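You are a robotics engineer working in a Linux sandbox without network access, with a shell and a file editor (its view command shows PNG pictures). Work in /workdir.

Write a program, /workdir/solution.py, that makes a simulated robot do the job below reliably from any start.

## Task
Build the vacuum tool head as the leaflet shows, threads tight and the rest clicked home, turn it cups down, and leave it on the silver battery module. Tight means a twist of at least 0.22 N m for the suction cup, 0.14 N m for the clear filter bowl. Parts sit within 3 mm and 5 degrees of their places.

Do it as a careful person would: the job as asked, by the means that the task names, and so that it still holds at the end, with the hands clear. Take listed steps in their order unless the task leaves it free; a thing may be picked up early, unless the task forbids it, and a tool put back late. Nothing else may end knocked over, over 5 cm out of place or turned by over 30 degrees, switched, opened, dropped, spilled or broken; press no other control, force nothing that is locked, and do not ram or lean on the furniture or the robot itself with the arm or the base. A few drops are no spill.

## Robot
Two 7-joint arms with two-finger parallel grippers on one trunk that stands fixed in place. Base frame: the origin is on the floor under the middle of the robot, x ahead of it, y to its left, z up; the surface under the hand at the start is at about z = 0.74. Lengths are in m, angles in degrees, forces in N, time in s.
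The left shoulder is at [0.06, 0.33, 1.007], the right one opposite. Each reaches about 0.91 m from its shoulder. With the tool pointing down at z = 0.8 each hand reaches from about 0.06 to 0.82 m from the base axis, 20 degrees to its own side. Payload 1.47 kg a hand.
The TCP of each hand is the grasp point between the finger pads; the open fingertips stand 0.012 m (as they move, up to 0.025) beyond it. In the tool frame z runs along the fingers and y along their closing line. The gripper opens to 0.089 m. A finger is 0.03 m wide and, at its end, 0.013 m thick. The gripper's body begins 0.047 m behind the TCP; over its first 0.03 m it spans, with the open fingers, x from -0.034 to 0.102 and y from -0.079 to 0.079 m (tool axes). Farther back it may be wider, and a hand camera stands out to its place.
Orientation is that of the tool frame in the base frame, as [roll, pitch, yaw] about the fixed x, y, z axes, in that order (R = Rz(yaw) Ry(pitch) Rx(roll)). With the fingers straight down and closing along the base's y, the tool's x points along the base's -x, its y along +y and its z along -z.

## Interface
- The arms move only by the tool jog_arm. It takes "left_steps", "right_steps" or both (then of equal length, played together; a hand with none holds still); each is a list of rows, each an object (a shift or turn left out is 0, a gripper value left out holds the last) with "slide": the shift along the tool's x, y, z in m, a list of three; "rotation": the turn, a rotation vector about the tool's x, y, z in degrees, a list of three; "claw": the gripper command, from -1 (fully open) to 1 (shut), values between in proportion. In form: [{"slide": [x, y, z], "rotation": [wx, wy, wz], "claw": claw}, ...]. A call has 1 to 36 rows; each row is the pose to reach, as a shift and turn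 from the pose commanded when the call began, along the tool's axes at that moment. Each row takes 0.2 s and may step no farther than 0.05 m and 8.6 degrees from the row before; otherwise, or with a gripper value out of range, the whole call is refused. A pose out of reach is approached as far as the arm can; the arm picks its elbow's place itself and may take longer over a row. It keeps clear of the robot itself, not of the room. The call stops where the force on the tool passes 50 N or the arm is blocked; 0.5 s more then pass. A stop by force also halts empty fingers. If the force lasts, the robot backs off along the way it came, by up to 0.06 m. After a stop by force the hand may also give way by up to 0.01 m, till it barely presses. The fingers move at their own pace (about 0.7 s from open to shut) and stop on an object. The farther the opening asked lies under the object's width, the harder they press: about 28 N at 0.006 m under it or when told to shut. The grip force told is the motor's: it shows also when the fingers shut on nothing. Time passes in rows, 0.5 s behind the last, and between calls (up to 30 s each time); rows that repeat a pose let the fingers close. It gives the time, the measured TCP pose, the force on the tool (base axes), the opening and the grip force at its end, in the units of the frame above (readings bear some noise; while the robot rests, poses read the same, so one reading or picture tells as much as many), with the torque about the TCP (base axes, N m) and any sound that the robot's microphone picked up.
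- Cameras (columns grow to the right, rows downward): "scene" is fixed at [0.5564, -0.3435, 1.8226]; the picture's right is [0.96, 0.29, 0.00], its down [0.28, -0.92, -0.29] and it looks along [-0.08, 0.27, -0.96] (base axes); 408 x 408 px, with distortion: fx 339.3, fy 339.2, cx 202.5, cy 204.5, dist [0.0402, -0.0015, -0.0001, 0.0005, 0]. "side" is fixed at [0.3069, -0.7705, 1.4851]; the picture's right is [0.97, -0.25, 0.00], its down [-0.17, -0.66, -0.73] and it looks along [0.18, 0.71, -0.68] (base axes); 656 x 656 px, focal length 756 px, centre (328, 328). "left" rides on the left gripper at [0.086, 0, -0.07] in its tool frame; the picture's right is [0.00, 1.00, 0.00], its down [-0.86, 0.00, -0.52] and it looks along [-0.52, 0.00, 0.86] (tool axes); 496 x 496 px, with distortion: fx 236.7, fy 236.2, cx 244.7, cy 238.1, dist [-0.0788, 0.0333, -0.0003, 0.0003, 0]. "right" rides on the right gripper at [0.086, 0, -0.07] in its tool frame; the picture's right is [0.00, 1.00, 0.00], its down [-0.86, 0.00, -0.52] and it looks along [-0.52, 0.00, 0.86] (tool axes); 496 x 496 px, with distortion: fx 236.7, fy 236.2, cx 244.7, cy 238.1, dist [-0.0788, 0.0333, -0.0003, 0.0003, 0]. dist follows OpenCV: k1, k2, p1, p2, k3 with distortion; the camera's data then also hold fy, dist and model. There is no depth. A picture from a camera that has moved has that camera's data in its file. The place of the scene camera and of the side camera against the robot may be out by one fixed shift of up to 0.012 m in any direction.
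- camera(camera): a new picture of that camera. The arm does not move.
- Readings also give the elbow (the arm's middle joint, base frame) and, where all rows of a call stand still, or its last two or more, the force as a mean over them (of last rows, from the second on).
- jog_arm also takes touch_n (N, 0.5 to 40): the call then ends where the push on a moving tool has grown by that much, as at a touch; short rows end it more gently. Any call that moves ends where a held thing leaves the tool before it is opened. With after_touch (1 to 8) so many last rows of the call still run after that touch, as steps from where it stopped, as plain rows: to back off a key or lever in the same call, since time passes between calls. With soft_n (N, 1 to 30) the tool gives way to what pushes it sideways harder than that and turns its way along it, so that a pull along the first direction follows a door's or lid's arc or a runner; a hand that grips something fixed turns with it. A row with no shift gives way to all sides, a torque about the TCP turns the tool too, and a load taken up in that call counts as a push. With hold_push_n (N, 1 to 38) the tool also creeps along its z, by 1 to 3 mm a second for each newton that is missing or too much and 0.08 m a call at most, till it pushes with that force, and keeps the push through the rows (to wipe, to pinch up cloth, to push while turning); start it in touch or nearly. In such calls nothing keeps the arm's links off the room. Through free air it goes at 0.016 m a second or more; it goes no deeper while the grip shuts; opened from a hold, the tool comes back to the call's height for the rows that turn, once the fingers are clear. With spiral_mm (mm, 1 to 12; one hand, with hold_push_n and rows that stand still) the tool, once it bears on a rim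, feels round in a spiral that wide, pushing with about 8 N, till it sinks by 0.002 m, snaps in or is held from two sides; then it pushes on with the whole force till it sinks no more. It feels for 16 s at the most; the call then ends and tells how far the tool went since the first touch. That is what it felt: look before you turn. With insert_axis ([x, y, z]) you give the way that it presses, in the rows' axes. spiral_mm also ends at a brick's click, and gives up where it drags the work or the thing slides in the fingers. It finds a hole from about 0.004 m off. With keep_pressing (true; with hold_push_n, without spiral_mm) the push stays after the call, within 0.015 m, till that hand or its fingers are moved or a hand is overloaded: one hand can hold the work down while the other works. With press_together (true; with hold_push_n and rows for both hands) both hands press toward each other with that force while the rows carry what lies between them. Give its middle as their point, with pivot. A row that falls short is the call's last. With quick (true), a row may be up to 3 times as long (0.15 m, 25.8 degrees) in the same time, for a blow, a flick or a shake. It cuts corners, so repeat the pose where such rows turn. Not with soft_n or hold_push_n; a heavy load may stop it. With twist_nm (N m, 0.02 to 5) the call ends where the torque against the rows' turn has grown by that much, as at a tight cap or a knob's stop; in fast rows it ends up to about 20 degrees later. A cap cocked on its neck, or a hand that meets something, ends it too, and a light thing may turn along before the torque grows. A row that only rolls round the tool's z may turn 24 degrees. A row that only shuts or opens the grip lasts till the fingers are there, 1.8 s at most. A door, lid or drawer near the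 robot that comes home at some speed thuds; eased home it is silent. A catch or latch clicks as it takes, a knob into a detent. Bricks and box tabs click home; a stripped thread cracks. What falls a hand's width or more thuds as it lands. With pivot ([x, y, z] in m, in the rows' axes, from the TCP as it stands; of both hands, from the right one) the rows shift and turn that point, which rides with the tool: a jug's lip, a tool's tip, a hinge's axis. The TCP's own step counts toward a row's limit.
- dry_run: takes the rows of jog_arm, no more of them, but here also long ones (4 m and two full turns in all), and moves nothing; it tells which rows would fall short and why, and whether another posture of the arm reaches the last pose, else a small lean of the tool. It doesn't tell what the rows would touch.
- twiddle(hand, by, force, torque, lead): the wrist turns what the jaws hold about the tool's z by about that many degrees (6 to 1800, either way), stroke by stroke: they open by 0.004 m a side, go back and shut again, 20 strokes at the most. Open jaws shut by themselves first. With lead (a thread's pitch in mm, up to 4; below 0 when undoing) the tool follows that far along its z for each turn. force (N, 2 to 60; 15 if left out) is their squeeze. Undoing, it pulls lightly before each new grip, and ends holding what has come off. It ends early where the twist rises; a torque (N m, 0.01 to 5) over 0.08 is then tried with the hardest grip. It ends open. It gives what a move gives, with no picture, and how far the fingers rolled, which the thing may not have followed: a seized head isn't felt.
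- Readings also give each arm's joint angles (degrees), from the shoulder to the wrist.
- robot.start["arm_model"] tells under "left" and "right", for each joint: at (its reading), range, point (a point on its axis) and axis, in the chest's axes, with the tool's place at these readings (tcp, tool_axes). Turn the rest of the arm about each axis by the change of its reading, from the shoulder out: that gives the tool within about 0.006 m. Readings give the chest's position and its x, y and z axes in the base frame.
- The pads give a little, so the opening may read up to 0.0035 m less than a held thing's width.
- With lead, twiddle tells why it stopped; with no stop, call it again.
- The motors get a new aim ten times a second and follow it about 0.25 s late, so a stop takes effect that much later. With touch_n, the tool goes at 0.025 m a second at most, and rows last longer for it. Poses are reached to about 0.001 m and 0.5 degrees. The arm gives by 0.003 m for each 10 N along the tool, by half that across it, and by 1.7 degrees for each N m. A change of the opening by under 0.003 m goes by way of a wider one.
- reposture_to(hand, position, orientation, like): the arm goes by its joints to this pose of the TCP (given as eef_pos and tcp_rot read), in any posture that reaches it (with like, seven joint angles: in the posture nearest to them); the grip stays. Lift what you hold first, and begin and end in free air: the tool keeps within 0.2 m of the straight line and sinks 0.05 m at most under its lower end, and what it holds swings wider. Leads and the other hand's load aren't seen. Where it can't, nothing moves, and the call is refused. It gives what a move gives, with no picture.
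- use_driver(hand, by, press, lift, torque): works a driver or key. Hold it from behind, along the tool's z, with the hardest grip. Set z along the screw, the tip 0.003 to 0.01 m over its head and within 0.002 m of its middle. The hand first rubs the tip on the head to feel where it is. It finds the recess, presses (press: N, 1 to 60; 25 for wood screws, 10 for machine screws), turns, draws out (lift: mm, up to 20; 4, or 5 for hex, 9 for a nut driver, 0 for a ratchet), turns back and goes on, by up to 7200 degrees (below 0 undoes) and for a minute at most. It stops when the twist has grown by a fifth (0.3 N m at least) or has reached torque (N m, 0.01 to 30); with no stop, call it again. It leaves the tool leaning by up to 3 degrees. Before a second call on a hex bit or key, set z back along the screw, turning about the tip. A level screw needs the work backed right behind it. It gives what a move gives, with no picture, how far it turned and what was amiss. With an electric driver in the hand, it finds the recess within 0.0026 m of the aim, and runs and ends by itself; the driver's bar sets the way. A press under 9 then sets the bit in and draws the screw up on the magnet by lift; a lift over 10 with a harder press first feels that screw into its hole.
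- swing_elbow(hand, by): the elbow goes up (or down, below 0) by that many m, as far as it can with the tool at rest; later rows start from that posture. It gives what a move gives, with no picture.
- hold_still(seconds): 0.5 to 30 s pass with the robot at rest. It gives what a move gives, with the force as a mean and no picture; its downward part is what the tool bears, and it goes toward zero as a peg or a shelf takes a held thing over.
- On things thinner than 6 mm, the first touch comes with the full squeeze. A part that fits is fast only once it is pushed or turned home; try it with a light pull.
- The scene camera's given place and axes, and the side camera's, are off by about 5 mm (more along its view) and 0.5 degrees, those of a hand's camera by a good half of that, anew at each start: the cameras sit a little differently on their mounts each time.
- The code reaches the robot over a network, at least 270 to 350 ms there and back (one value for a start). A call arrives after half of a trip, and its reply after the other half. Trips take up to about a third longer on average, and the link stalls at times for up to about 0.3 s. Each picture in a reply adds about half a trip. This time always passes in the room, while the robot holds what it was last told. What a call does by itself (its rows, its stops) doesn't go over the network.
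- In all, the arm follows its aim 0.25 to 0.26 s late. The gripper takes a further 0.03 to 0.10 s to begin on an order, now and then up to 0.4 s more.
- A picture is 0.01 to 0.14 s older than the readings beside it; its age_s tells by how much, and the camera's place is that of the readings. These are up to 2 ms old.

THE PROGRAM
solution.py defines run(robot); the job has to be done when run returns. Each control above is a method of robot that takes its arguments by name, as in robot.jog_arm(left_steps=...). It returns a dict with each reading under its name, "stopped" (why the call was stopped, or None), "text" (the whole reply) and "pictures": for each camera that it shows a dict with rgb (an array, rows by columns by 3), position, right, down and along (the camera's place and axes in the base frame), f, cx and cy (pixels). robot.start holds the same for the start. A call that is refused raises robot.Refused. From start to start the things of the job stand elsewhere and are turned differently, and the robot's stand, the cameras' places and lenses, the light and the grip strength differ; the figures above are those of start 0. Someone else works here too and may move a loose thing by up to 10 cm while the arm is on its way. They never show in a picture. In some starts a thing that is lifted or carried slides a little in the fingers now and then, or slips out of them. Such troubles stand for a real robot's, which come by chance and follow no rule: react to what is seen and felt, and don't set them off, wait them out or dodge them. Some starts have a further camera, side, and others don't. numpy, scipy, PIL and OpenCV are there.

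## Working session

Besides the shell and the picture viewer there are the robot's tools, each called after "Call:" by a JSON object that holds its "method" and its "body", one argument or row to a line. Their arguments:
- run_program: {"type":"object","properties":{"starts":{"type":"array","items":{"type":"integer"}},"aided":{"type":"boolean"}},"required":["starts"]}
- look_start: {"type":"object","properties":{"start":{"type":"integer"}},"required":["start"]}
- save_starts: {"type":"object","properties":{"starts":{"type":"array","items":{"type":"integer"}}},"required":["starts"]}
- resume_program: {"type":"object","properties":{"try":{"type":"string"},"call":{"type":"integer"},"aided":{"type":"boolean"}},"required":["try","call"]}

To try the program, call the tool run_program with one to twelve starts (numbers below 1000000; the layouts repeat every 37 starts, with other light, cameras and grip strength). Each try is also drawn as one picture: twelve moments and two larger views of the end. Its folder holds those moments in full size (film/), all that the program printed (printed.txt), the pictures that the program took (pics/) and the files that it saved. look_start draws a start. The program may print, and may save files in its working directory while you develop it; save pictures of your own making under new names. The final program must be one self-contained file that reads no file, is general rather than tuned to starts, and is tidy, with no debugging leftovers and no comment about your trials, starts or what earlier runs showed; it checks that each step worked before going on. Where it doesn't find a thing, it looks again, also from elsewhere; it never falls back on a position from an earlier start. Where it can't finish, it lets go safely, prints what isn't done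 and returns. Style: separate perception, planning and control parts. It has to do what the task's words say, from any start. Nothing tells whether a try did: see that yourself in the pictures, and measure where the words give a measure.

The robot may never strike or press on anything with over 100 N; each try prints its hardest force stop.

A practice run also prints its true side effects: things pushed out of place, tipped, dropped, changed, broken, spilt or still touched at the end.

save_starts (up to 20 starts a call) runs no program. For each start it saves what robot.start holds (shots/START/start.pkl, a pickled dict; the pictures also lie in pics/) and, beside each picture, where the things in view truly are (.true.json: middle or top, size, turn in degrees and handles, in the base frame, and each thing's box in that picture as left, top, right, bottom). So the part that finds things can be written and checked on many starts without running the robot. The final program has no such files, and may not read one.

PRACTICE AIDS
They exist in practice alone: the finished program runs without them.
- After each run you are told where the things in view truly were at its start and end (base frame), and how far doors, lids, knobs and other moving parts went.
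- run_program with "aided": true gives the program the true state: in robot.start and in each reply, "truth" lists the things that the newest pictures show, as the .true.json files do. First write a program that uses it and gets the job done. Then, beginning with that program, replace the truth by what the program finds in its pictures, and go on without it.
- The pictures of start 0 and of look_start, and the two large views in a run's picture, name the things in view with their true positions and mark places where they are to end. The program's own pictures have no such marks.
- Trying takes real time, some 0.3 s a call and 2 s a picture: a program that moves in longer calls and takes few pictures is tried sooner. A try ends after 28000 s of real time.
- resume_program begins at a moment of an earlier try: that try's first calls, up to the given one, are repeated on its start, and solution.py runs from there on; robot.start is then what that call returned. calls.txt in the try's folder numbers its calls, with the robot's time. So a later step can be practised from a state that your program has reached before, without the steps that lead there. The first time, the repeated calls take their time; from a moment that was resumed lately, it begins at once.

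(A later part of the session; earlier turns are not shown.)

```bash
cd /workdir && cat src/d_planning.py
```

```text
# ======================================================================================
# Planning
# ======================================================================================

ARM_LENGTH, WRIST_LENGTH, WRIST_OFFSET, FOREARM_RADIUS = 0.649, 0.247, 0.076, 0.06
SWINGS = np.arange(-150, 151, 10)   # how far the camera may turn from pointing away from the shoulder
TRAVEL_Z = BENCH_Z + 0.17
HOVER = 0.05
CARRY_Z = BENCH_Z + 0.06                    # the underside of a carried part stays over any other loose part
HANDOVER_Z = BENCH_Z + 0.25
PICK_PLAY, RELEASE_PLAY = 0.016, 0.012      # how much wider than a part the fingers open
TIGHT_PLAY, BRUSH = 0.006, 0.003            # in a tight spot they open less, and may brush past things
PAD_INSET = 0.008                           # from the fingertips to where the pads should bear


# -------------------------------------------------------------------- reach and room

def spare_reach(shoulder, pose):
    """How much farther the arm could stretch at this tool pose."""
    axis, outward = pose.R[:, 2], pose.p - shoulder
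    wrist = pose.p - WRIST_LENGTH * axis - WRIST_OFFSET * unit(outward - axis * (outward @ axis))
    return ARM_LENGTH - float(np.linalg.norm(wrist - shoulder))


def overhead(pose):
    return pose.shifted(UP * max(TRAVEL_Z - pose.p[2], 0))


def in_reach(shoulder, pose, spare=0.01):
    """Whether the arm reaches the pose and the travelling height over it, without folding up."""
    return (min(spare_reach(shoulder, pose), spare_reach(shoulder, overhead(pose))) > spare
            and apart(pose.p - WRIST_LENGTH * pose.R[:, 2], shoulder) > 0.19)


def drawn_in(shoulder, pose):
    """The pose, drawn toward the shoulder as far as the arm needs."""
    return pose.shifted(unit((shoulder - pose.p) * [1, 1, 0]) * 1.1 * max(0.005 - spare_reach(shoulder, pose), 0))


@lru_cache
def hand_points(opening):
    solids = gripper_solids(opening)
    return np.concatenate([solid.filled(0.007 if index < 4 else 0.016) for index, solid in enumerate(solids)])


def forearm_points(shoulder, tool):
    """Points inside the wrist and the near half of the forearm, which bulge along the wrist's hinge."""
    axis = tool.R[:, 2]
    along = unit(tool.p - WRIST_LENGTH * axis - shoulder - UP * 0.2)
    hinge = unit(np.cross(along, axis))
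    wrist = tool.p - WRIST_LENGTH * axis - WRIST_OFFSET * np.cross(axis, hinge)
    return np.array([wrist - along * back + hinge * side for back, side in product((0, 0.07, 0.14), (-0.06, 0, 0.06))])


def gap(points, obstacles, limit):
    """The least distance, up to the limit, between the points and the obstacles."""
    least = limit
    for body in obstacles:
        near = points[((points > body.corners.min(0) - limit) & (points < body.corners.max(0) + limit)).all(1)]
        least = min(least, body.distance(near).min()) if len(near) else least
    return least


def clearance(hand, tool, opening, obstacles, load=None):
    """The least distance, up to 20 mm, between the obstacles and the arm with its load at this tool pose."""
    points = tool(hand_points(opening))
    points = points if load is None else np.r_[points, load.body.corners]
    forearm = gap(forearm_points(hand.shoulder, tool), obstacles, FOREARM_RADIUS + 0.02) - FOREARM_RADIUS
    return min(points[:, 2].min() - BENCH_Z + 0.01, gap(points, obstacles, 0.02), forearm)


def yaws_at(hand, point):
    return heading(point - hand.shoulder) + SWINGS


def effort(hand, pose, opening, obstacles, least_room=MM):
    """What a tool pose costs: more if it is turned, tilted or tight, and without end if it will not do."""
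    swing = abs(hand.swing_of(pose))
    if swing > SWINGS[-1] + 5 or not in_reach(hand.shoulder, pose):
        return np.inf
    room = clearance(hand, pose, opening, obstacles)
    tilt = np.degrees(np.arccos(np.clip(-pose.R[2, 2], -1, 1)))
    return swing / 400 + tilt / 40 + 1.5 * max(1 - room / 0.012, 0) ** 2 if room > least_room else np.inf


@dataclass
class Approach:
    """A tool pose at which a hand can get at the work."""
    hand: object
    pose: Pose
    cost: float

    def resembles(self, other):
        change = self.pose.change_to(other.pose)
        return self.hand is other.hand and np.linalg.norm(change[:3]) < 0.02 and np.linalg.norm(change[3:]) < 0.6


def approaches(hand, poses, opening, obstacles, least_room=MM):
    return [Approach(hand, pose, effort(hand, pose, opening, obstacles, least_room)) for pose in poses]


def skimming(route, grip, obstacles):
    """The route lowered till hand and part pass just over the things, so that a part that slips does not fall far."""
    sinks = []
    for pose in route:
        depths = np.arange(grip.part_at(pose).lowest - CARRY_Z, 0, -0.01)
        lowered = ((depth, pose.shifted(-UP * depth)) for depth in depths)
        sinks.append(next((depth for depth, tool in lowered
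                           if clearance(grip.hand, tool, grip.width, obstacles, grip.part_at(tool)) > 0.017), 0))
    rows_apart = np.abs(np.subtract.outer(range(len(route)), range(len(route))))
    sinks = (sinks + 0.025 * np.maximum(rows_apart - 1, 0)).min(1)
    return [pose.shifted(-UP * sink) for pose, sink in zip(route, sinks)]


def free_spots(bench, obstacles, near, wanted_room):
    """Places on the bench with room around them, the roomy ones near the given point first."""
    spots = Grid.points(BENCH_Z)[::5, ::5][(bench.bare & (bench.margins > 0.05))[::5, ::5]]
    room = np.min([body.distance(spots + UP * 0.02) for body in obstacles], axis=0)
    cost = np.linalg.norm(spots - near, axis=1) + 4 * np.maximum(wanted_room - np.minimum(room, bench.margin(spots)), 0)
    return [spots[index] for index in np.argsort(cost) if room[index] > 0.035]


def stud_reach(frame, hands):
    """The spare reach of the nearer arm over the frame's farthest stud."""
    poses = [overhead(tool_pose(frame(np.array([x, y, 0]) * MM), 0)) for x, y in STUDS]
    return min(max(spare_reach(hand.shoulder, pose) for hand in hands) for pose in poses)


def handier_place(frame, hands, bench, obstacles):
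    """The nearest pose that the frame can be slid to where all studs are well in reach; None if there is none."""
    underside = frame(FRAME[0].filled(0.01))
    shifts = [np.array([x, y, 0]) * 0.01 for x, y in product(range(-12, 1), range(-12, 13))]
    for shift in sorted(shifts, key=np.linalg.norm):
        swept = np.concatenate([underside + shift * share for share in (0.33, 0.67, 1)])
        if (stud_reach(frame.shifted(shift), hands) > 0.04 and bench.margin(underside + shift).min() > 0.01
                and min(body.distance(swept).min() for body in obstacles) > 0.02):
            return frame.shifted(shift)
    return None


def handover_point(bench):
    """A point in front of the robot that is well over the bench."""
    points = np.array([(x, 0.05, HANDOVER_Z) for x in np.arange(0.42, 0.59, 0.02)])
    return points[np.minimum(bench.margin(points), 0.16).argmax()]


# -------------------------------------------------------------------- picking

@dataclass
class Pick(Approach):
    """A grasp of a part that is so wide there. The footing is the plane that it will be put down on."""
    opening: float
    part: Part
    width: float
    footing: Pose


def fingers_around(hand, poses, width, obstacles):
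    """What it costs to get the fingers around something at these poses, and their opening for it."""
    for surcharge, (play, room) in enumerate(((PICK_PLAY, MM), (TIGHT_PLAY, MM), (TIGHT_PLAY, -BRUSH))):
        cost = max(effort(hand, pose, width + play, obstacles, room) for pose in poses)
        if cost < np.inf:
            break
    return cost + 2 * surcharge, width + play


def grasp_pose(kind, foot, yaw, tilt=0.0):
    """The tool pose that holds an upright part, its lowest finger corner staying over the part's foot."""
    cos, sin = np.cos(np.radians(tilt)), abs(np.sin(np.radians(tilt)))
    height = foot[2] + PAD_INSET * cos + max(kind.grip, 0.004 + FINGER_HALF_WIDTH * sin)
    pads = tool_pose((foot[0], foot[1], height), yaw, tilt)
    return pads.shifted(-pads.R[:, 2] * (fingertip(kind.width) - PAD_INSET))


def upright_picks(part, hand, obstacles, tilts):
    kind, foot = part.kind, part.pose.p
    for tilt, yaw in product(tilts, yaws_at(hand, foot)):
        pose = grasp_pose(kind, foot, yaw, tilt)
        cost, opening = fingers_around(hand, [pose], kind.width, obstacles)
        yield Pick(hand, pose, cost + apart(hand.pose.p, foot), opening, part, kind.width, Pose(foot, turn("z", yaw)))


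def fallen_pick(part, hand, obstacles, axes, up, aside=0.0):
    """The grasp with these tool axes, for putting the part down with the direction up turned upward."""
    kind, (across, closing, along) = part.kind, axes.T
    waist = part.pose(UP * kind.height * 0.75) if kind is CUP and not part.inverted else part.middle
    span = (part.body.corners - waist) @ closing
    waist, width = waist + closing * (span.max() + span.min()) / 2, round(np.ptp(span), 3)
    tips = waist + along * PAD_INSET + np.cross(closing, UP) * aside
    foot = (part.body.corners @ up).min()
    for direction, floor in ((UP, max(part.ground.level + 0.002, waist[2] - 0.012)), (up, foot + 0.002)):
        lowest = tips @ direction - FINGER_HALF_WIDTH * abs(across @ direction)
        tips = tips + direction * max(floor - lowest, 0)
    pose = Pose(tips - along * fingertip(width), axes)
    footing = Pose(part.middle + up * (foot - part.middle @ up), np.c_[np.cross(up, closing), -closing, up])
    cost, opening = fingers_around(hand, [pose, pose.shifted(UP * 0.012)], width, obstacles)
    return Pick(hand, pose, cost + abs(aside) * 40 + apart(hand.shoulder, waist), opening, part, width, footing)


def righting_picks(part, hand, obstacles):
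    """Grasps that lean so far over a lying part that the hand can stand it up; one that is
    upside down they turn onto its side."""
    axis = part.pose.R[:, 2]
    for yaw in yaws_at(hand, part.middle)[::3] if part.inverted else [heading(-axis)]:
        up = -turn("z", yaw)[:, 0] if part.inverted else axis
        axes = tool_pose(part.middle, yaw, min(15 + np.degrees(np.arccos(up[2])) / 2, 65)).R
        pick = fallen_pick(part, hand, obstacles, axes, up)
        if abs(hand.swing_of(pick.pose)) < 70 and pick.cost < 3:
            yield pick


def shifting_picks(part, hand, obstacles):
    """Grasps for moving a fallen part, as it lies, to a better place: across its axis or by its ends."""
    axis = part.pose.R[:, 2]
    yaws = heading(axis) + np.arange(0, 360, 90 if abs(axis[2]) < 0.35 else 180)
    for yaw, tilt, aside in product(yaws_at(hand, part.middle)[::2] if part.inverted else yaws,
                                    (-20, 0, 20, 40), (-0.009, 0, 0.009)):
        yield fallen_pick(part, hand, obstacles, tool_pose(part.middle, yaw, tilt).R, UP, aside)


# -------------------------------------------------------------------- turning

def longest_arc(free):
    """The longest run of SWINGS that are free, as (highest, lowest); tightening goes from the first to the second."""
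    best, first = (0, 0), None
    for swing, is_free in zip(SWINGS, free):
        first = (swing if first is None else first) if is_free else None
        if is_free and swing - first > best[0] - best[1]:
            best = (swing, first)
    return best


def turning_poses(hand, part, obstacles):
    """The hand's poses around the part at each of the SWINGS, and which of them are free."""
    poses = [grasp_pose(part.kind, part.pose.p, yaw) for yaw in yaws_at(hand, part.pose.p)]
    free = [clearance(hand, pose, part.kind.width + RELEASE_PLAY, obstacles) > 0.003 for pose in poses]
    return poses, np.array(free) & in_reach(hand.shoulder, poses[0], 0.002)


@dataclass
class Stroke(Approach):
    """A hand at the start of its arc around a part."""
    arc: tuple


def stroke(hand, part, free):
    """The longest stroke through the free swings; the shorter it is, the more it costs."""
    arc = longest_arc(free)
    pose = grasp_pose(part.kind, part.pose.p, heading(part.pose.p - hand.shoulder) + arc[0])
    return Stroke(hand, pose, -min(arc[0] - arc[1], 170) / 100 if arc[0] - arc[1] >= 40 else np.inf, arc)


def lone_strokes(part, hands, obstacles):
    for hand in hands:
        way = stroke(hand, part, turning_poses(hand, part, obstacles)[1])
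        way.cost += 2 * apart(hand.pose.p, part.pose.p)
        yield way


def arms_apart(one, pose, other, other_pose):
    """The least horizontal distance between the lines from two wrists to their shoulders."""
    shares = np.linspace(0, 1, 20)[:, None]
    a, b = (((tool.p - WRIST_LENGTH * tool.R[:, 2]) * (1 - shares) + hand.shoulder * shares)[:, :2]
            for hand, tool in ((one, pose), (other, other_pose)))
    return np.linalg.norm(a[:, None] - b, axis=2).min()


@dataclass
class Hold(Approach):
    """A hand on a part of the frame, and the stroke that this leaves to the other hand."""
    stroke: Stroke


def holds(part, anchors, hands, obstacles):
    """The ways to hold one of the anchors while the other hand turns the part."""
    for turner, holder in (hands, hands[::-1]):
        poses, free = turning_poses(turner, part, obstacles)
        swept = np.concatenate([pose(hand_points(part.kind.width + RELEASE_PLAY)[::3]) for pose in poses])
        for anchor, tilt, swing in product(anchors if free.any() else (), (0, 25, 40, 55), range(-90, 91, 30)):
            opening = anchor.kind.width + PICK_PLAY
            pose = grasp_pose(anchor.kind, anchor.pose.p, heading(anchor.pose.p - holder.shoulder) + swing, tilt)
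            between = arms_apart(turner, poses[0], holder, pose)
            possible = between > 0.15 and in_reach(holder.shoulder, pose, 0.015)
            room = clearance(holder, pose, opening, obstacles) if possible else 0
            if room > 0.004:
                between_hands = Body(gripper_solids(opening), pose).distance(swept).reshape(len(poses), -1).min(1)
                turning = stroke(turner, part, free & (between_hands > 0.03))
                cost = turning.cost - 4 * min(between, 0.25) - 50 * min(room, 0.007) + abs(swing) / 400 + tilt / 200
                yield Hold(holder, pose, cost, turning)
```

```bash
cd /workdir && cat src/e_control.py src/f_scene.py
```

```text
# ======================================================================================
# Control
# ======================================================================================

FELL_SHORT = "it fell short"


class Link:
    """The robot's controls, with the latest readings and the sounds heard."""

    def __init__(self, robot):
        self.robot, self.readings, self.sounds = robot, robot.start, ""

    def call(self, control, **arguments):
        try:
            self.readings = getattr(self.robot, control)(**arguments)
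        except self.robot.Refused as refusal:
            raise Setback(f"{control} was refused: {refusal}") from refusal
        self.sounds += f" {self.readings.get('heard', '')}"
        return self.readings

    def can_play(self, **steps):
        """Whether the arms would reach every row; nothing moves."""
        try:
            return "fall short" not in self.robot.dry_run(**steps)["text"]
        except self.robot.Refused:
            return False


def rows(steps, opening=None):
    """jog_arm rows for steps in the tool's frame; their rotation vectors run on past half a turn."""
    claw = {} if opening is None else {"claw": float(np.clip(1 - 2 * opening / FULL_OPENING, -1, 1))}
    made, last = [], np.zeros(3)
    for step in steps:
        short = Rotation.from_matrix(step.R).as_rotvec(degrees=True)
        last = min((short, short - 360 * unit(short)), key=lambda vector: np.linalg.norm(vector - last))
        made.append({"slide": step.p.tolist(), "rotation": last.tolist(), **claw})
    return made


def line(start, goal, step, spin=0.0, turn_step=8.0):
    """Poses along a straight line; spin is the part of the turn that goes about the vertical."""
    spun = Pose(start.p, turn("z", spin) @ start.R)
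    change = spun.change_to(goal)
    angle = abs(spin) + np.degrees(np.linalg.norm(change[3:]))
    count = 1 + int(max(np.linalg.norm(change[:3]) / step, angle / turn_step))
    poses = []
    for share in np.arange(1, count + 1) / count:
        pose = spun.varied(share * change)
        poses.append(Pose(pose.p, turn("z", (share - 1) * spin) @ pose.R))
    return poses


class Hand:
    """One arm with its gripper and camera."""

    def __init__(self, link, name):
        self.link, self.name = link, name
        self.side = 1 if name == "left" else -1
        start = link.robot.start
        self.shoulder = np.array(start["chest position"]) + start["arm_model"][name]["point"][0]
        self.parking = tool_pose((0.33, self.side * 0.48, BENCH_Z + 0.31), self.side * 30)
        self.mount, self.balance = Mount(), BENCH_RGB
        self.aim = self.pose    # estimate of the commanded pose, which rows are counted from

    # ---------------------------------------------------------------- sensing

    def read(self, key):
        return self.link.readings[f"{self.name}_{key}"]

    @property
    def pose(self):
        return Pose(self.read("eef_pos"), turn("xyz", self.read("tcp_rot")))

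    @property
    def opening(self):
        return self.read("opening")

    @property
    def body(self):
        return Body(gripper_solids(self.opening), self.pose)

    def is_at(self, goal, tolerance):
        error = self.pose.change_to(goal)
        return np.linalg.norm(error[:3]) < tolerance and np.linalg.norm(error[3:]) < np.radians(4)

    def swing_of(self, pose):
        """How far the camera is turned from pointing away from the shoulder."""
        return wrap(tool_yaw(pose) - heading(pose.p - self.shoulder))

    @property
    def is_wound(self):
        """Whether the upper arm has worked itself round, or the wrist is about to flip."""
        joints = self.read("joint angles")
        return abs(joints[2]) > 85 or joints[5] < 15

    @property
    def is_gripping(self):
        return self.read("grip_force") > 5

    def push(self):
        """The mean upward force on the resting tool."""
        return self.link.call("hold_still", seconds=0.8)[f"{self.name}_mean force"][2]

    def view_of(self, picture):
        balance = bench_colour(picture["rgb"])
        self.balance = self.balance if balance is None else balance
        return View(picture, self.mount, self.balance, self.opening)

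    def look(self):
        return self.view_of(self.link.robot.camera(camera=self.name)["pictures"][self.name])

    # ---------------------------------------------------------------- moving

    def play(self, steps, opening=None, **options):
        """Plays steps from the commanded pose as one call; tells why they were stopped, if they were."""
        stopped = self.link.call("jog_arm", **{f"{self.name}_steps": rows(steps, opening)}, **options)["stopped"]
        meant = self.aim @ steps[-1]
        error = self.pose.change_to(meant)
        arrived = not stopped and np.linalg.norm(error[:3]) < 2 * MM and np.linalg.norm(error[3:]) < 0.02
        self.aim = self.pose.varied(0.6 * error) if arrived else self.pose
        return stopped

    def follow(self, poses, opening=None, **options):
        """Moves through the poses, in one row for each where they are close enough together."""
        for first in range(0, len(poses), 16):
            some, back = [self.aim, *poses[first:first + 16]], self.aim.inverse()
            steps = [back @ pose for a, b in zip(some, some[1:]) for pose in line(a, b, 0.045, turn_step=8.2)]
            stopped = self.play(steps, opening, **options)
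            if stopped or not self.is_at(some[-1], 0.012):
                return stopped or FELL_SHORT
        return None

    def move(self, goal, opening=None, step=0.025, **options):
        return self.follow(line(self.aim, goal, step), opening, **options)

    def carry(self, goal, opening=None):
        """Moves gently in a straight line that has to be free."""
        stopped = self.follow(line(self.aim, goal, 0.015, turn_step=5) + [goal], opening)
        if stopped:
            raise Setback(f"the {self.name} hand did not get there: {stopped}")

    def feel_to(self, goal, force=4.0, step=0.004):
        """Moves slowly toward the goal; tells whether a touch ended the move."""
        return bool(self.move(goal, step=step, touch_n=force))

    def settle(self, goal):
        """Moves to a goal close by, and corrects what is left sideways."""
        for _ in range(3):
            if self.follow(line(self.aim, goal, 0.004) + [goal], touch_n=5):
                raise Setback(f"the {self.name} hand met something")
            if apart(self.pose.p, goal.p) < 0.5 * MM:
                return

    def rise(self, height=None):
        goal = overhead(self.aim) if height is None else self.aim.shifted(UP * height)
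        stopped = goal.p[2] > self.aim.p[2] + MM and self.move(goal, step=0.015)
        if stopped and stopped != FELL_SHORT:
            raise Setback(f"the {self.name} hand was stopped on its way up: {stopped}")

    def route(self, goal):
        """Poses from over the hand to over the goal at a safe height, turning the way that the wrist allows."""
        up, over = overhead(self.aim), overhead(goal)
        spin = (self.swing_of(over) - self.swing_of(up)
                + wrap(heading(over.p - self.shoulder) - heading(up.p - self.shoulder)))
        return [up] + [drawn_in(self.shoulder, pose) for pose in line(up, over, 0.03, spin)]

    def reaches(self, goal):
        """Whether the arm, as it stands, can travel to the goal."""
        back, route = self.aim.inverse(), self.route(goal)
        return self.link.can_play(**{f"{self.name}_steps": rows(back @ pose for pose in [*route[::3], route[-1], goal])})

    def travel(self, goal, opening=None, lowered=list):
        """Goes up, across, and feels its way down; by way of its parking place if the arm cannot go straight."""
        for detour in (self.is_wound and not self.is_gripping, True):
            if detour:
                self.unwind()
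            route = lowered(self.route(goal))
            self.rise(route[0].p[2] - self.aim.p[2])
            stopped = self.follow(route[1:], opening)
            if stopped != FELL_SHORT:
                break
        if not stopped and route[-1].p[2] > goal.p[2] + MM:
            stopped = self.move(goal, step=0.01, touch_n=6)
        if not stopped and not self.is_at(goal, 0.004):
            stopped = self.move(goal)
        if stopped or not self.is_at(goal, 0.004):
            raise Setback(f"the {self.name} hand did not get there: {stopped or FELL_SHORT}")

    def descend(self, goal, approach):
        """Lines up that far over the goal, and goes straight down to it with a light touch."""
        above = goal.shifted(UP * approach)
        if self.follow(line(self.aim, above, 0.004) + line(above, goal, 0.005) + [goal], touch_n=5):
            raise Setback(f"the fingers of the {self.name} hand met something")

    def reposture(self, goal):
        """Goes by the joints to a pose, in the posture with the elbow up; tells whether there was a way."""
        like = [-self.side * heading(goal.p - self.shoulder), -10, 0, 115, 0, 70, 0]
        angles = Rotation.from_matrix(goal.R).as_euler("xyz", degrees=True)
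        try:
            self.link.call("reposture_to", hand=self.name, position=goal.p.tolist(), orientation=angles.tolist(),
                           like=[float(angle) for angle in like])
        except Setback:
            return False
        self.aim = self.pose
        return True

    def unwind(self):
        """Parks in the posture with the elbow up, by way of a place where the upper arm stands upright."""
        outward = self.parking.p - self.shoulder
        stage = self.parking.shifted(unit(outward) * [0.15, 0.15, 0])
        self.rise()
        swing = wrap(heading(outward) - heading(self.aim.p - self.shoulder))
        stopped = self.move(Pose(stage.p, turn("z", swing) @ self.aim.R))
        if stopped and stopped != FELL_SHORT:
            raise Setback(f"the {self.name} hand did not get there: {stopped}")
        if not self.reposture(self.parking):
            self.reposture(stage)
            self.move(self.parking)

    def park(self):
        if not self.is_wound and not self.is_at(self.parking, 0.02):
            self.travel(self.parking)
        if self.is_wound:
            self.unwind()

    def withdraw(self):
        """Lets go, and gets clear: upward if the fingers point down, and backward if they are level."""
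        if self.is_gripping:
            self.set_opening(min(self.opening + 0.008, FULL_OPENING))
        if self.pose.R[2, 2] > -0.4:
            self.carry(self.aim @ Pose(-UP * 0.1))
            self.carry(tool_pose(self.aim.p + (0, self.side * 0.12, 0), 0))
        self.rise()

    def roll(self, degrees, step=22.0, pitch=0.0, **options):
        """Turns about the tool's axis, following a thread; tells why it was stopped, if it was."""
        calls = 1 + int(abs(degrees) / min(160, 30 * step))
        count = 1 + int(abs(degrees) / calls / step)
        angles = np.arange(1, count + 1) * degrees / calls / count
        for _ in range(calls):
            stopped = self.play([Pose(UP * pitch * angle / 360, turn("z", angle)) for angle in angles], **options)
            if stopped:
                return stopped
        return None

    def wrench(self, torque, pitch):
        """Twists what the fingers hold with their hardest grip; tells why it was stopped, if it was."""
        stopped = self.link.call("twiddle", hand=self.name, by=30, force=60, torque=torque, lead=pitch / MM)["stopped"]
        self.aim = self.pose
        return stopped

    def wind_back(self, goal, degrees):
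        """Turns the open fingers back by about that many degrees, and ends at the goal."""
        self.roll(-degrees)
        if self.move(goal, step=0.005):
            raise Setback(f"the {self.name} hand met something")

    def set_opening(self, opening):
        self.play([Pose()], opening)

    def grasp(self, width):
        """Shuts the fingers and makes sure that they hold something that wide."""
        self.set_opening(0)
        if not self.holds(width):
            raise Setback(f"the {self.name} hand shut to {self.opening / MM:.0f} mm instead of {width / MM:.0f}")

    def holds(self, width):
        return -0.001 - 0.2 * width < self.opening - width < 0.004


@dataclass
class Grip:
    """A part in a hand. held is the pose, in the tool frame, of the footing that it will be put down on;
    stance is the part's pose on that footing."""
    hand: Hand
    kind: Kind
    width: float
    held: Pose
    stance: Pose = field(default_factory=Pose)

    @property
    def pose(self):
        return self.hand.pose @ self.held

    @property
    def height(self):
        """Of the footing over the bench, in millimetres."""
        return (self.pose.p[2] - BENCH_Z) / MM

    @property
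    def is_kept(self):
        return self.hand.holds(self.width)

    def part_at(self, tool):
        return Part(self.kind, tool @ self.held @ self.stance)

    def tool_at(self, foot, yaw):
        """The tool pose that stands the footing on a point."""
        return Pose(foot, turn("z", yaw)) @ self.held.inverse()

    def check(self):
        if not self.is_kept:
            raise Setback(f"the {self.kind.name} is no longer in the hand")


# ======================================================================================
# What is known of the things on the bench
# ======================================================================================

class Scene:
    def __init__(self):
        self.seats = leaflet_seats()
        self.frame = self.module = self.leaflet = self.bench = None
        self.parts = []

    # ---------------------------------------------------------------- the frame and its seats

    def on_seat(self, seat, height=None, frame=None):
        return Part(seat.kind, (frame or self.frame) @ Pose(seat.point(height or seat.height)))

    def assembly_at(self, frame):
        return [Body(FRAME, frame)] + [self.on_seat(seat, frame=frame).body for seat in self.seats if seat.height]

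    @property
    def fixtures(self):
        return self.assembly_at(self.frame) + [Body(MODULE, self.module)]

    def obstacles(self, but=None):
        loose = [part.body for part in self.parts if part is not but]
        return self.fixtures + loose + ([self.leaflet] if self.leaflet else [])

    @property
    def next_seat(self):
        return next((seat for seat in self.seats if not seat.height), None)

    @property
    def slack_seat(self):
        """A seat whose part is on its thread but not yet tight."""
        return next((seat for seat in self.seats if seat.thread and seat.height and not seat.tight), None)

    def seat_of(self, kind):
        return next(seat for seat in self.seats if seat.kind is kind)

    @property
    def cups_down(self):
        return self.frame.R[2, 2] < -0.99

    @property
    def delivered(self):
        """Whether the head stands with all its cups on the module's top."""
        lips = self.module.inverse()(self.frame([(x * MM, y * MM, HEAD_HEIGHT) for x, y in STUDS]))
        return (np.abs(lips - UP * MODULE_HEIGHT) < [*(MODULE[0].high[:2] - 0.015), 0.008]).all()

    def track_frame(self, view, blockers=(), pivot=None):
        """Follows the frame through small moves, or through a turn about a pivot that was screwed on."""
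        blockers = [*blockers, *(part.body for part in self.parts), Body(MODULE, self.module)]
        trials = [(self.frame, (6, 4, 2.5, 1.5)), (self.frame, (20, 14, 9, 6, 4, 2.5, 1.5))]
        if pivot is not None:
            trials += [(self.frame @ Pose(pivot, turn("z", -angle)) @ Pose(-pivot), (10, 7, 4, 2.5, 1.5))
                       for angle in range(4, 25, 4)]
        for guess, reaches in trials:
            fit = fit_model([view], self.assembly_at, guess, PLANAR, reaches, blockers)
            note('frame', self.frame.change_to(fit.pose)[[0, 1, 5]] * [1000, 1000, 57.3], '%.2f' % fit.support, fit.count)  # DEV
            if fit.support > 0.55 and fit.count > 100:
                self.frame = fit.pose
                return
        self.frame = search_frame([view], self.assembly_at) or self.frame
        raise Setback("the frame is not where it was")

    def find_frame(self, views):
        """Finds the frame where it was or elsewhere, and the finished head also cups down."""
        fit = fit_model(views, self.assembly_at, self.frame, PLANAR, (4, 3, 2, 1.5))
        found = fit.pose if fit.support > 0.55 and not self.cups_down else None
        found = found or (None if self.next_seat else search_head(views)) or search_frame(views, self.assembly_at)
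        note('find frame %.2f' % fit.support, found and (found.p * 1000, found.yaw, found.R[2, 2]))  # DEV
        if found is None:
            raise Setback("the frame is not to be seen")
        self.frame = found

    def fit_on(self, seat, views, heights):
        """Fits the seat's part to the views, on the seat and near one of the heights."""
        others = [Body(FRAME, self.frame)] + [self.on_seat(other).body for other in self.seats
                                              if other.height and other is not seat and other.kind is not FILTER]
        fits = [fit_model(views, lambda pose: [Body(seat.kind.solids, pose)], self.on_seat(seat, height).pose,
                          SEATED, (4, 2.5, 1.5), others, step=MM) for height in heights]
        fit = max(fits, key=lambda fit: fit.support)
        note('sits', seat.kind.name, self.frame.inverse()(fit.pose.p) * 1000 - [*seat.at, 0], np.array(heights), '%.2f' % fit.support, fit.count)  # DEV
        return fit

    def height_on(self, seat, views, heights):
        """The height of a part that the views show on the seat near one of the heights; None if there is none."""
        fit = self.fit_on(seat, views, heights)
        return (fit.pose.p[2] - BENCH_Z) / MM if fit.support > 0.6 and fit.count > 40 else None

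    def is_seated(self, seat, views):
        height = self.height_on(seat, views, [seat.height])
        return height is not None and abs(height - seat.height) < 3

    def check_seats(self, views):
        """Takes the seats as empty again whose parts the views should show but do not."""
        for seat in self.seats[::-1]:
            fit = self.fit_on(seat, views, [seat.height]) if seat.height else None
            if fit and fit.count > 60 and fit.support < 0.35:
                seat.height, seat.tight = None, False

    def check_next_seat(self, views):
        """Looks whether a part that was let go has come to rest on the seat that it was meant for."""
        seat = self.next_seat
        height = self.height_on(seat, views, (seat.home, seat.home + seat.thread, seat.mouth - 1))
        if height is not None and height > seat.home - 3:
            self.parts.append(self.on_seat(seat, height))

    # ---------------------------------------------------------------- loose parts

    def loose(self, kind):
        return [part for part in self.parts if part.kind is kind]

    def missing(self, kind):
        return sum(seat.kind is kind and not seat.height for seat in self.seats) - len(self.loose(kind))

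    @property
    def missing_kinds(self):
        return [kind for kind in KINDS if self.missing(kind) > 0]

    def finder(self, views, ground=ON_BENCH, around=None):
        """A finder for parts on the bench or on the frame; around is a part that may be on a seat."""
        if ground is ON_BENCH:
            return PartFinder(views, self.fixtures, ground)
        bodies = [Body([solid], self.frame) for solid in FRAME[2:]] + self.fixtures[1:]
        bodies = [body for body in bodies if around is None or apart(body.corners.mean(0), around.middle) > 0.005]
        return PartFinder(views, bodies, ground)

    def is_unclaimed(self, place, ground):
        """Whether a part that is not yet known could be at this place on the ground."""
        over_plate = (np.abs(self.frame.inverse()(place)) < FRAME[0].high + 0.005)[:2].all()
        return ((ground is ON_BENCH or over_plate)
                and all(apart(place, part.middle) > part.kind.radius + 0.004 for part in self.parts))

    def search_parts(self, views, ground, leans_of, least):
        """Adds the missing parts that the views show at the leans of their kinds."""
        finder = self.finder(views, ground) if self.missing_kinds else None
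        for part in distinct([part for kind in self.missing_kinds for part in finder.find(
                kind, leans_of(kind), lambda place: self.is_unclaimed(place, ground), least)]):
            if self.missing(part.kind) > 0 and not any(overlap(part, other) for other in self.parts):
                self.parts.append(part)
                note('found', part.kind.name, part.middle * 1000, '%.2f' % part.score, part.pose.R[:, 2])  # DEV

    def update_parts(self, views):
        """Forgets the parts whose places are bare and looks for missing ones that stand on the bench."""
        finder = self.finder(views)
        self.parts = [part for part in self.parts if not finder.is_gone(part)]
        self.search_parts(views, ON_BENCH, lambda kind: [lean for lean in (0, *kind.leans) if not lean % 180], 0.72)

    def search_fallen(self, views, least):
        for ground in (ON_BENCH, ON_PLATE):
            self.search_parts(views, ground, lambda kind: (0, *kind.leans), least)

    def reexamine(self, part, views):
        """Replaces what is known of a part by what close views show; if it does not rest freely, it may lean."""
        self.parts.remove(part)
        kind, readings = part.kind, []
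        for propped, leans in ((False, (0, *kind.leans)), (True, (45, 90))):
            for ground in (ON_BENCH, ON_PLATE) if all(reading.score < 0.8 for reading in readings) else ():
                finder = self.finder(views, ground)
                found = finder.find(kind, leans, least=0.3, where=lambda place: (
                    apart(place, part.middle) < 0.05 and self.is_unclaimed(place, ground)))
                readings += [finder.refine(seen, TUMBLING) if propped else seen for seen in found]
        if not readings:
            raise Setback(f"the {kind.name} is not where it was")
        self.parts.append(likeliest(readings))
        note('examined', kind.name, self.parts[-1].middle * 1000, self.parts[-1].pose.R[:, 2], [(round(p.score, 2), round(p.evidence)) for p in readings])  # DEV
        return self.parts[-1]
```

```bash
cd /workdir && sed -n 1,330p src/g_job.py
```

```text
# ======================================================================================
# The job
# ======================================================================================

TORQUE_MARGIN = 1.6
TRIES, MOST_STEPS = 6, 50
# Places from which the bench is looked over, as (x, y, tilt) for the right and the left hand; the sets take turns.
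OUTLOOKS = [([(0.47, -0.33, 25), (0.6, -0.1, 25)], [(0.47, 0.33, 25), (0.66, 0.26, 25), (0.55, 0.07, 25)]),
            ([(0.66, -0.36, 25), (0.7, -0.08, 30), (0.35, -0.1, 0)], [(0.34, 0.2, 0), (0.55, 0.5, 25), (0.7, 0.12, 30)])]


class Job:
    def __init__(self, robot):
        self.link = Link(robot)
        self.right, self.left = self.hands = Hand(self.link, "right"), Hand(self.link, "left")
        self.scene = Scene()
        self.grip = None
        self.outlooks = cycle(OUTLOOKS)
        self.latest, self.failed = None, []     # the approach in use, and those that ended in a setback

    def other(self, hand):
        return self.right if hand is self.left else self.left

    def choose(self, ways):
        """The cheapest way that the arm can go, with the other arm out of it; None if there is none."""
        ways = [way for way in ways if way.cost < np.inf]
        ways.sort(key=lambda way: way.cost + sum(way.resembles(failed) for failed in self.failed))
        for last_resort, way in product((False, True), ways[:16]):
            hand = way.hand
            self.other(hand).park()
            if hand.is_wound and (last_resort or not hand.is_gripping):
                hand.unwind()
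            if hand.reaches(way.pose):
                self.latest = way
                return way
            note('unreachable', hand.name, way.pose.p * 1000, way.pose.R[:, 2], tool_yaw(way.pose))  # DEV
        return None

    # ---------------------------------------------------------------- looking

    def wide_views(self):
        views = []
        for hand, outlooks in zip(self.hands, next(self.outlooks)):
            self.other(hand).park()
            for x, y, tilt in outlooks:
                place = np.array([x, y, BENCH_Z + 0.31])
                hand.travel(tool_pose(place, heading(place - hand.shoulder), tilt), FULL_OPENING)
                views.append(hand.look())
        return views

    def views_around(self, point, hand=None):
        """Three views of a point from close by."""
        hand = hand or min(self.hands, key=lambda hand: apart(hand.shoulder, point) + 0.2 * apart(hand.pose.p, point))
        self.other(hand).park()
        outward, views = heading(point - hand.shoulder), []
        for swing, tilt in ((-85, 0), (0, 25), (85, 0)):
            pose = tool_pose((*point[:2], TRAVEL_Z), outward + swing, tilt)
            pose = pose.shifted(-turn("z", outward + swing)[:, 0] * 0.025)
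            shifts = sorted(np.arange(-0.4, 0.2, 0.01), key=abs)
            poses = [pose.shifted(turn("z", outward)[:, 0] * shift) for shift in shifts]
            hand.travel(next((pose for pose in poses if in_reach(hand.shoulder, pose, 0.025)), hand.parking), FULL_OPENING)
            views.append(hand.look())
        return views

    def survey(self):
        """Finds everything, and learns from the frame how each hand camera sits."""
        scene = self.scene
        for hand in self.hands:
            hand.unwind()
        wide = self.wide_views()
        frame, module = search_frame(wide, scene.assembly_at), search_module(wide)
        if frame is None or module is None:
            raise Setback(f"the {'module' if frame else 'frame'} is not to be seen")
        for hand in self.hands[::-1]:
            hand.mount.pose = Pose()
            far = min((view for view in wide if view.mount is hand.mount), key=lambda view: apart(view.pose.p, frame.p))
            fit = calibrate(self.views_around(frame.p, hand) + [far], scene.assembly_at, frame)
            note('calibrated', hand.name, hand.mount.pose.p * 1000, fit.pose.p * 1000, fit.pose.yaw, fit.support)  # DEV
            if fit.support < 0.65:
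                raise Setback("the frame is not where it was")
            frame = fit.pose
        scene.frame, scene.module = frame, search_module(wide) or module
        scene.bench = Bench(wide)
        scene.leaflet = search_leaflet(wide, scene.bench.bare, scene.fixtures)
        scene.update_parts(wide)
        scene.search_fallen(wide, 0.55)

    def inspect(self):
        """Looks from three sides whether all that was fitted is still on the frame; gives the views."""
        scene = self.scene
        views = self.views_around(scene.frame.p)
        scene.find_frame(views)
        scene.check_seats(views)
        return views

    def look_again(self):
        """Finds the frame and all loose parts anew, wherever and however they have come to rest."""
        scene = self.scene
        wide = self.wide_views()
        scene.find_frame(wide)
        if scene.cups_down:
            return
        close = self.inspect()
        scene.parts = []
        scene.update_parts(wide)
        scene.search_fallen(wide, 0.65)
        if scene.missing_kinds:
            if scene.next_seat.kind in scene.missing_kinds:
                scene.check_next_seat(close)
            scene.search_fallen(close, 0.5)
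            scene.search_fallen(wide, 0.45)

    # ---------------------------------------------------------------- moving loose parts

    def take(self, pick):
        """Looks at the part once more from just above, and shuts the fingers on it."""
        scene, hand, part, opening = self.scene, pick.hand, pick.part, pick.opening
        note('TAKE', part.kind.name, hand.name, part.pose.p * 1000, 'yaw %.0f z %s cost %.2f' % (tool_yaw(pick.pose), pick.pose.R[:, 2], pick.cost))  # DEV
        hand.travel(pick.pose.shifted(UP * HOVER), opening)
        view = hand.look()
        seen = scene.finder([view], part.ground, part).pinpoint(part)
        note('seen', (seen.pose.p - part.pose.p)[:2] * 1000, '%.2f' % seen.score)  # DEV
        scene.update_parts([view])
        if seen.score < 0.4 or part not in scene.parts:
            raise Setback(f"the {part.kind.name} is not where it was")
        moved = seen.pose @ part.pose.inverse()
        if clearance(hand, moved @ pick.pose, opening, scene.obstacles(but=part)) < -BRUSH - MM:
            raise Setback(f"something is in the way of the {part.kind.name}")
        hand.descend(moved @ pick.pose, 0.04)
        hand.grasp(pick.width)
        held = hand.pose.inverse() @ moved @ pick.footing
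        held.p[1] = 0
        scene.parts.remove(part)
        self.grip = Grip(hand, part.kind, pick.width, held, pick.footing.inverse() @ part.pose)

    def bring(self, goal):
        """Carries the held part to a tool pose."""
        self.grip.hand.travel(goal, lowered=lambda route: skimming(route, self.grip, self.scene.obstacles()))
        self.grip.check()

    def release(self):
        hand, width, self.grip = self.grip.hand, self.grip.width, None
        hand.set_opening(width + RELEASE_PLAY)
        hand.rise()

    def set_down(self, near, takers):
        """Puts the held part on a free spot from which one of the takers can go on with it."""
        scene, grip = self.scene, self.grip
        hand, obstacles = grip.hand, scene.obstacles()

        def suits(part):
            if part.upright:
                return any(in_reach(taker.shoulder, grasp_pose(part.kind, part.pose.p, 0), 0.03) for taker in takers)
            return any(pick.cost < 2.3 for taker in takers for pick in righting_picks(part, taker, obstacles))

        for spot in free_spots(scene.bench, obstacles, near, 0.07 if grip.stance.R[2, 2] > 0.95 else 0.12):
            poses = [grip.tool_at(spot, yaw) for yaw in yaws_at(hand, spot)[::3]]
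            poses = [pose for pose in poses if in_reach(hand.shoulder, pose) and suits(grip.part_at(pose))]
            way = self.choose(approaches(hand, poses, grip.width + RELEASE_PLAY, obstacles, 0.007))
            if way:
                note('SET DOWN', spot * 1000, 'yaw %.0f z %s cost %.2f' % (tool_yaw(way.pose), way.pose.R[:, 2], way.cost))  # DEV
                self.bring(way.pose.shifted(UP * HOVER))
                hand.feel_to(way.pose.shifted(-UP * 0.005), force=3)
                grip.check()
                note('down at %.1f' % grip.height)  # DEV
                if grip.height < 15:
                    scene.parts.append(grip.part_at(hand.pose.shifted(-UP * grip.height * MM)))
                    self.release()
                    return scene.parts[-1]
        raise Setback(f"there is no room to put the {grip.kind.name} down")

    def stand_up(self, part):
        """Gets a fallen part upright, if need be by way of a roomier place or of its side."""
        scene = self.scene
        for _ in range(TRIES):
            part = scene.reexamine(part, self.views_around(part.middle))
            if part.upright:
                return
            obstacles = scene.obstacles(but=part)
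            pick = (self.choose(pick for hand in self.hands for pick in righting_picks(part, hand, obstacles))
                    or self.choose(pick for hand in self.hands for pick in shifting_picks(part, hand, obstacles)))
            if pick is None:
                raise Setback(f"the fingers cannot get at the fallen {part.kind.name}")
            self.take(pick)
            part = self.set_down(part.middle, self.hands)
        raise Setback(f"the {part.kind.name} does not stay upright")

    def choose_pick(self, parts, hands, tilts):
        return self.choose(pick for part, hand in product(parts, hands)
                           for pick in upright_picks(part, hand, self.scene.obstacles(but=part), tilts))

    def fetch(self, seat):
        """Gets a part for the seat into a hand that reaches the seat, held from straight above."""
        scene, kind = self.scene, seat.kind
        if not scene.loose(kind):
            raise Setback(f"no {kind.name} is to be seen")
        for part in list(scene.parts):
            in_the_way, unsure = part.ground is ON_PLATE and not part.upright, part.kind is kind and part.score < 0.6
            if (in_the_way or unsure) and part in scene.parts:
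                self.stand_up(part)
        if not any(part.upright for part in scene.loose(kind)):
            self.stand_up(scene.loose(kind)[0])
        over_seat = grasp_pose(kind, scene.frame(seat.point(seat.mouth)), 0)
        takers = [hand for hand in self.hands if in_reach(hand.shoulder, over_seat, 0.015)]
        takers = takers or [max(self.hands, key=lambda hand: spare_reach(hand.shoulder, over_seat))]
        parts = [part for part in scene.loose(kind) if part.upright]
        parts = [part for part in parts if part.ground is ON_PLATE] or parts
        pick = self.choose_pick(parts, takers, [0])
        if pick is None:
            relay = self.choose_pick(parts, self.hands, [0, 15, 25, 35, 45])
            if relay is not None:
                self.take(relay)
                pick = self.choose_pick([self.set_down((relay.part.pose.p + scene.frame.p) / 2, takers)], takers, [0])
        if pick is None:
            raise Setback(f"the {kind.name} cannot be reached")
        self.take(pick)

    # ---------------------------------------------------------------- fitting parts

    def refit_grip(self, view):
        """Measures how the part sits in the fingers now."""
        grip = self.grip
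        fit = fit_in_hand(view, grip.kind, grip.held)
        change = grip.held.change_to(fit.pose)
        note('in hand', change[:3] * 1000, 'tilt %.1f' % np.degrees(change[4]), '%.2f' % fit.support, fit.count)  # DEV
        if fit.support < 0.4:
            raise Setback(f"the {grip.kind.name} sits askew in the fingers")
        if np.linalg.norm(change[:3]) > 1.5 * MM:
            grip.held = Pose(fit.pose.p, grip.held.R)

    def tool_over(self, seat, height, yaw):
        return self.grip.tool_at(self.scene.frame(seat.point(height)), yaw)

    def lower_into(self, seat, yaw):
        """Lines the held part up with its seat and feels its way down till it rests there."""
        grip, hand, rest = self.grip, self.grip.hand, seat.home + seat.thread

        def is_down(tolerance):
            grip.check()
            return grip.height < rest + tolerance or "snap" in self.link.sounds

        for _ in range(3):
            self.bring(self.tool_over(seat, max(seat.mouth + 18, 62), yaw))
            view = hand.look()
            self.refit_grip(view)
            self.scene.track_frame(view, [grip.part_at(hand.pose).body])
            self.hook(seat, 'hover')  # DEV
            hand.settle(self.tool_over(seat, seat.mouth + 4, yaw))
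            self.hook(seat, 'mouth')  # DEV
            self.link.sounds, before = "", np.inf
            while not is_down(1.5) and grip.height < before - 1:
                before = grip.height
                hand.feel_to(self.tool_over(seat, rest - 4, yaw), force=3, step=0.002)
            note('rests at %.1f of %.1f' % (grip.height, rest), self.link.sounds)  # DEV
            tolerance = min(4, 0.6 * (seat.mouth - rest))
            if not is_down(tolerance):
                hand.play([Pose()] * 3, hold_push_n=6, spiral_mm=3)
                note('spiral to %.1f' % grip.height, hand.read('wrist_force'), self.link.sounds)  # DEV
            if is_down(tolerance):
                return
        raise Setback(f"the {seat.kind.name} does not go in")

    def hook(self, *what): pass  # DEV
    def is_fast(self, hand):
        """Tries what the hand holds with a light pull."""
        slack = hand.aim.shifted(UP * hand.push() / 2 * MM)
        for lift in (1.6, 3.5):
            hand.move(slack.shifted(UP * lift * MM))
            pull = -hand.push()
            note('pull %.1f at %.1f' % (pull, lift))  # DEV
            if pull > 1.4:
                break
        hand.move(slack)
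        return pull > 1.4

    def click_home(self):
        hand = self.grip.hand
        for _ in range(3):
            if "snap" in self.link.sounds:
                return
            hand.feel_to(hand.aim.shifted(-UP * 0.006), force=7, step=0.001)
            note('pressed to %.1f' % self.grip.height, self.link.sounds)  # DEV
        if "snap" not in self.link.sounds and not self.is_fast(hand):
            raise Setback(f"the {self.grip.kind.name} does not click home")

    def push_on(self, seat):
        """Puts the held part on its seat, where it rests or clicks home; gives the height of its foot."""
        hand = self.grip.hand
        poses = [self.tool_over(seat, seat.home, yaw) for yaw in yaws_at(hand, self.scene.on_seat(seat, seat.home).pose.p)]
        way = self.choose(approaches(hand, poses, seat.kind.width + RELEASE_PLAY, self.scene.obstacles()))
        if way is None:
            raise Setback(f"there is no way to the seat of the {seat.kind.name}")
        self.lower_into(seat, tool_yaw(way.pose))
        if seat.kind.clicks:
            self.click_home()
        return seat.home

    def start_thread(self, seat):
        """Turns the held part onto its thread till a pull shows that it has caught; gives the height of its foot."""
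        hand, kind, rest = self.grip.hand, seat.kind, seat.home + seat.thread
        way = self.choose(lone_strokes(self.scene.on_seat(seat, rest), [hand], self.scene.obstacles()))
        if way is None:
            raise Setback(f"there is no room to turn the {kind.name}")
        self.lower_into(seat, tool_yaw(way.pose))
        arc = way.arc[0] - way.arc[1]
        strokes = max(1, arc // 120)
        angle = min(150, arc / strokes)
        for count in range(1, strokes + 1):
            hand.roll(angle, 12, kind.pitch, hold_push_n=3)
            note('arc', way.arc, 'stroke', angle, 'height %.1f' % self.grip.height)  # DEV
            self.grip.check()
            if self.is_fast(hand):
                return rest - kind.pitch / MM * count * angle / 360
        raise Setback(f"the thread of the {kind.name} has not caught")

    def confirm(self, seat):
        """Looks whether the seat's part is where it should be, and again from other sides if it does not seem so."""
        scene = self.scene
        for hand in self.hands:
            if apart(hand.pose.p, scene.frame(seat.point(0))) < 0.03:
                view = hand.look()
                scene.track_frame(view, [self.other(hand).body], pivot=seat.point(0))
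                if scene.is_seated(seat, [view]):
                    return True
        return scene.is_seated(seat, self.views_around(scene.frame.p))

    def fit_part(self, seat):
        """Gets a part onto the seat: resting, clicked home, or with its thread started."""
        self.fetch(seat)
        if apart(self.grip.pose.p, self.scene.frame(seat.point(0))) < 0.004 and self.is_fast(self.grip.hand):
```

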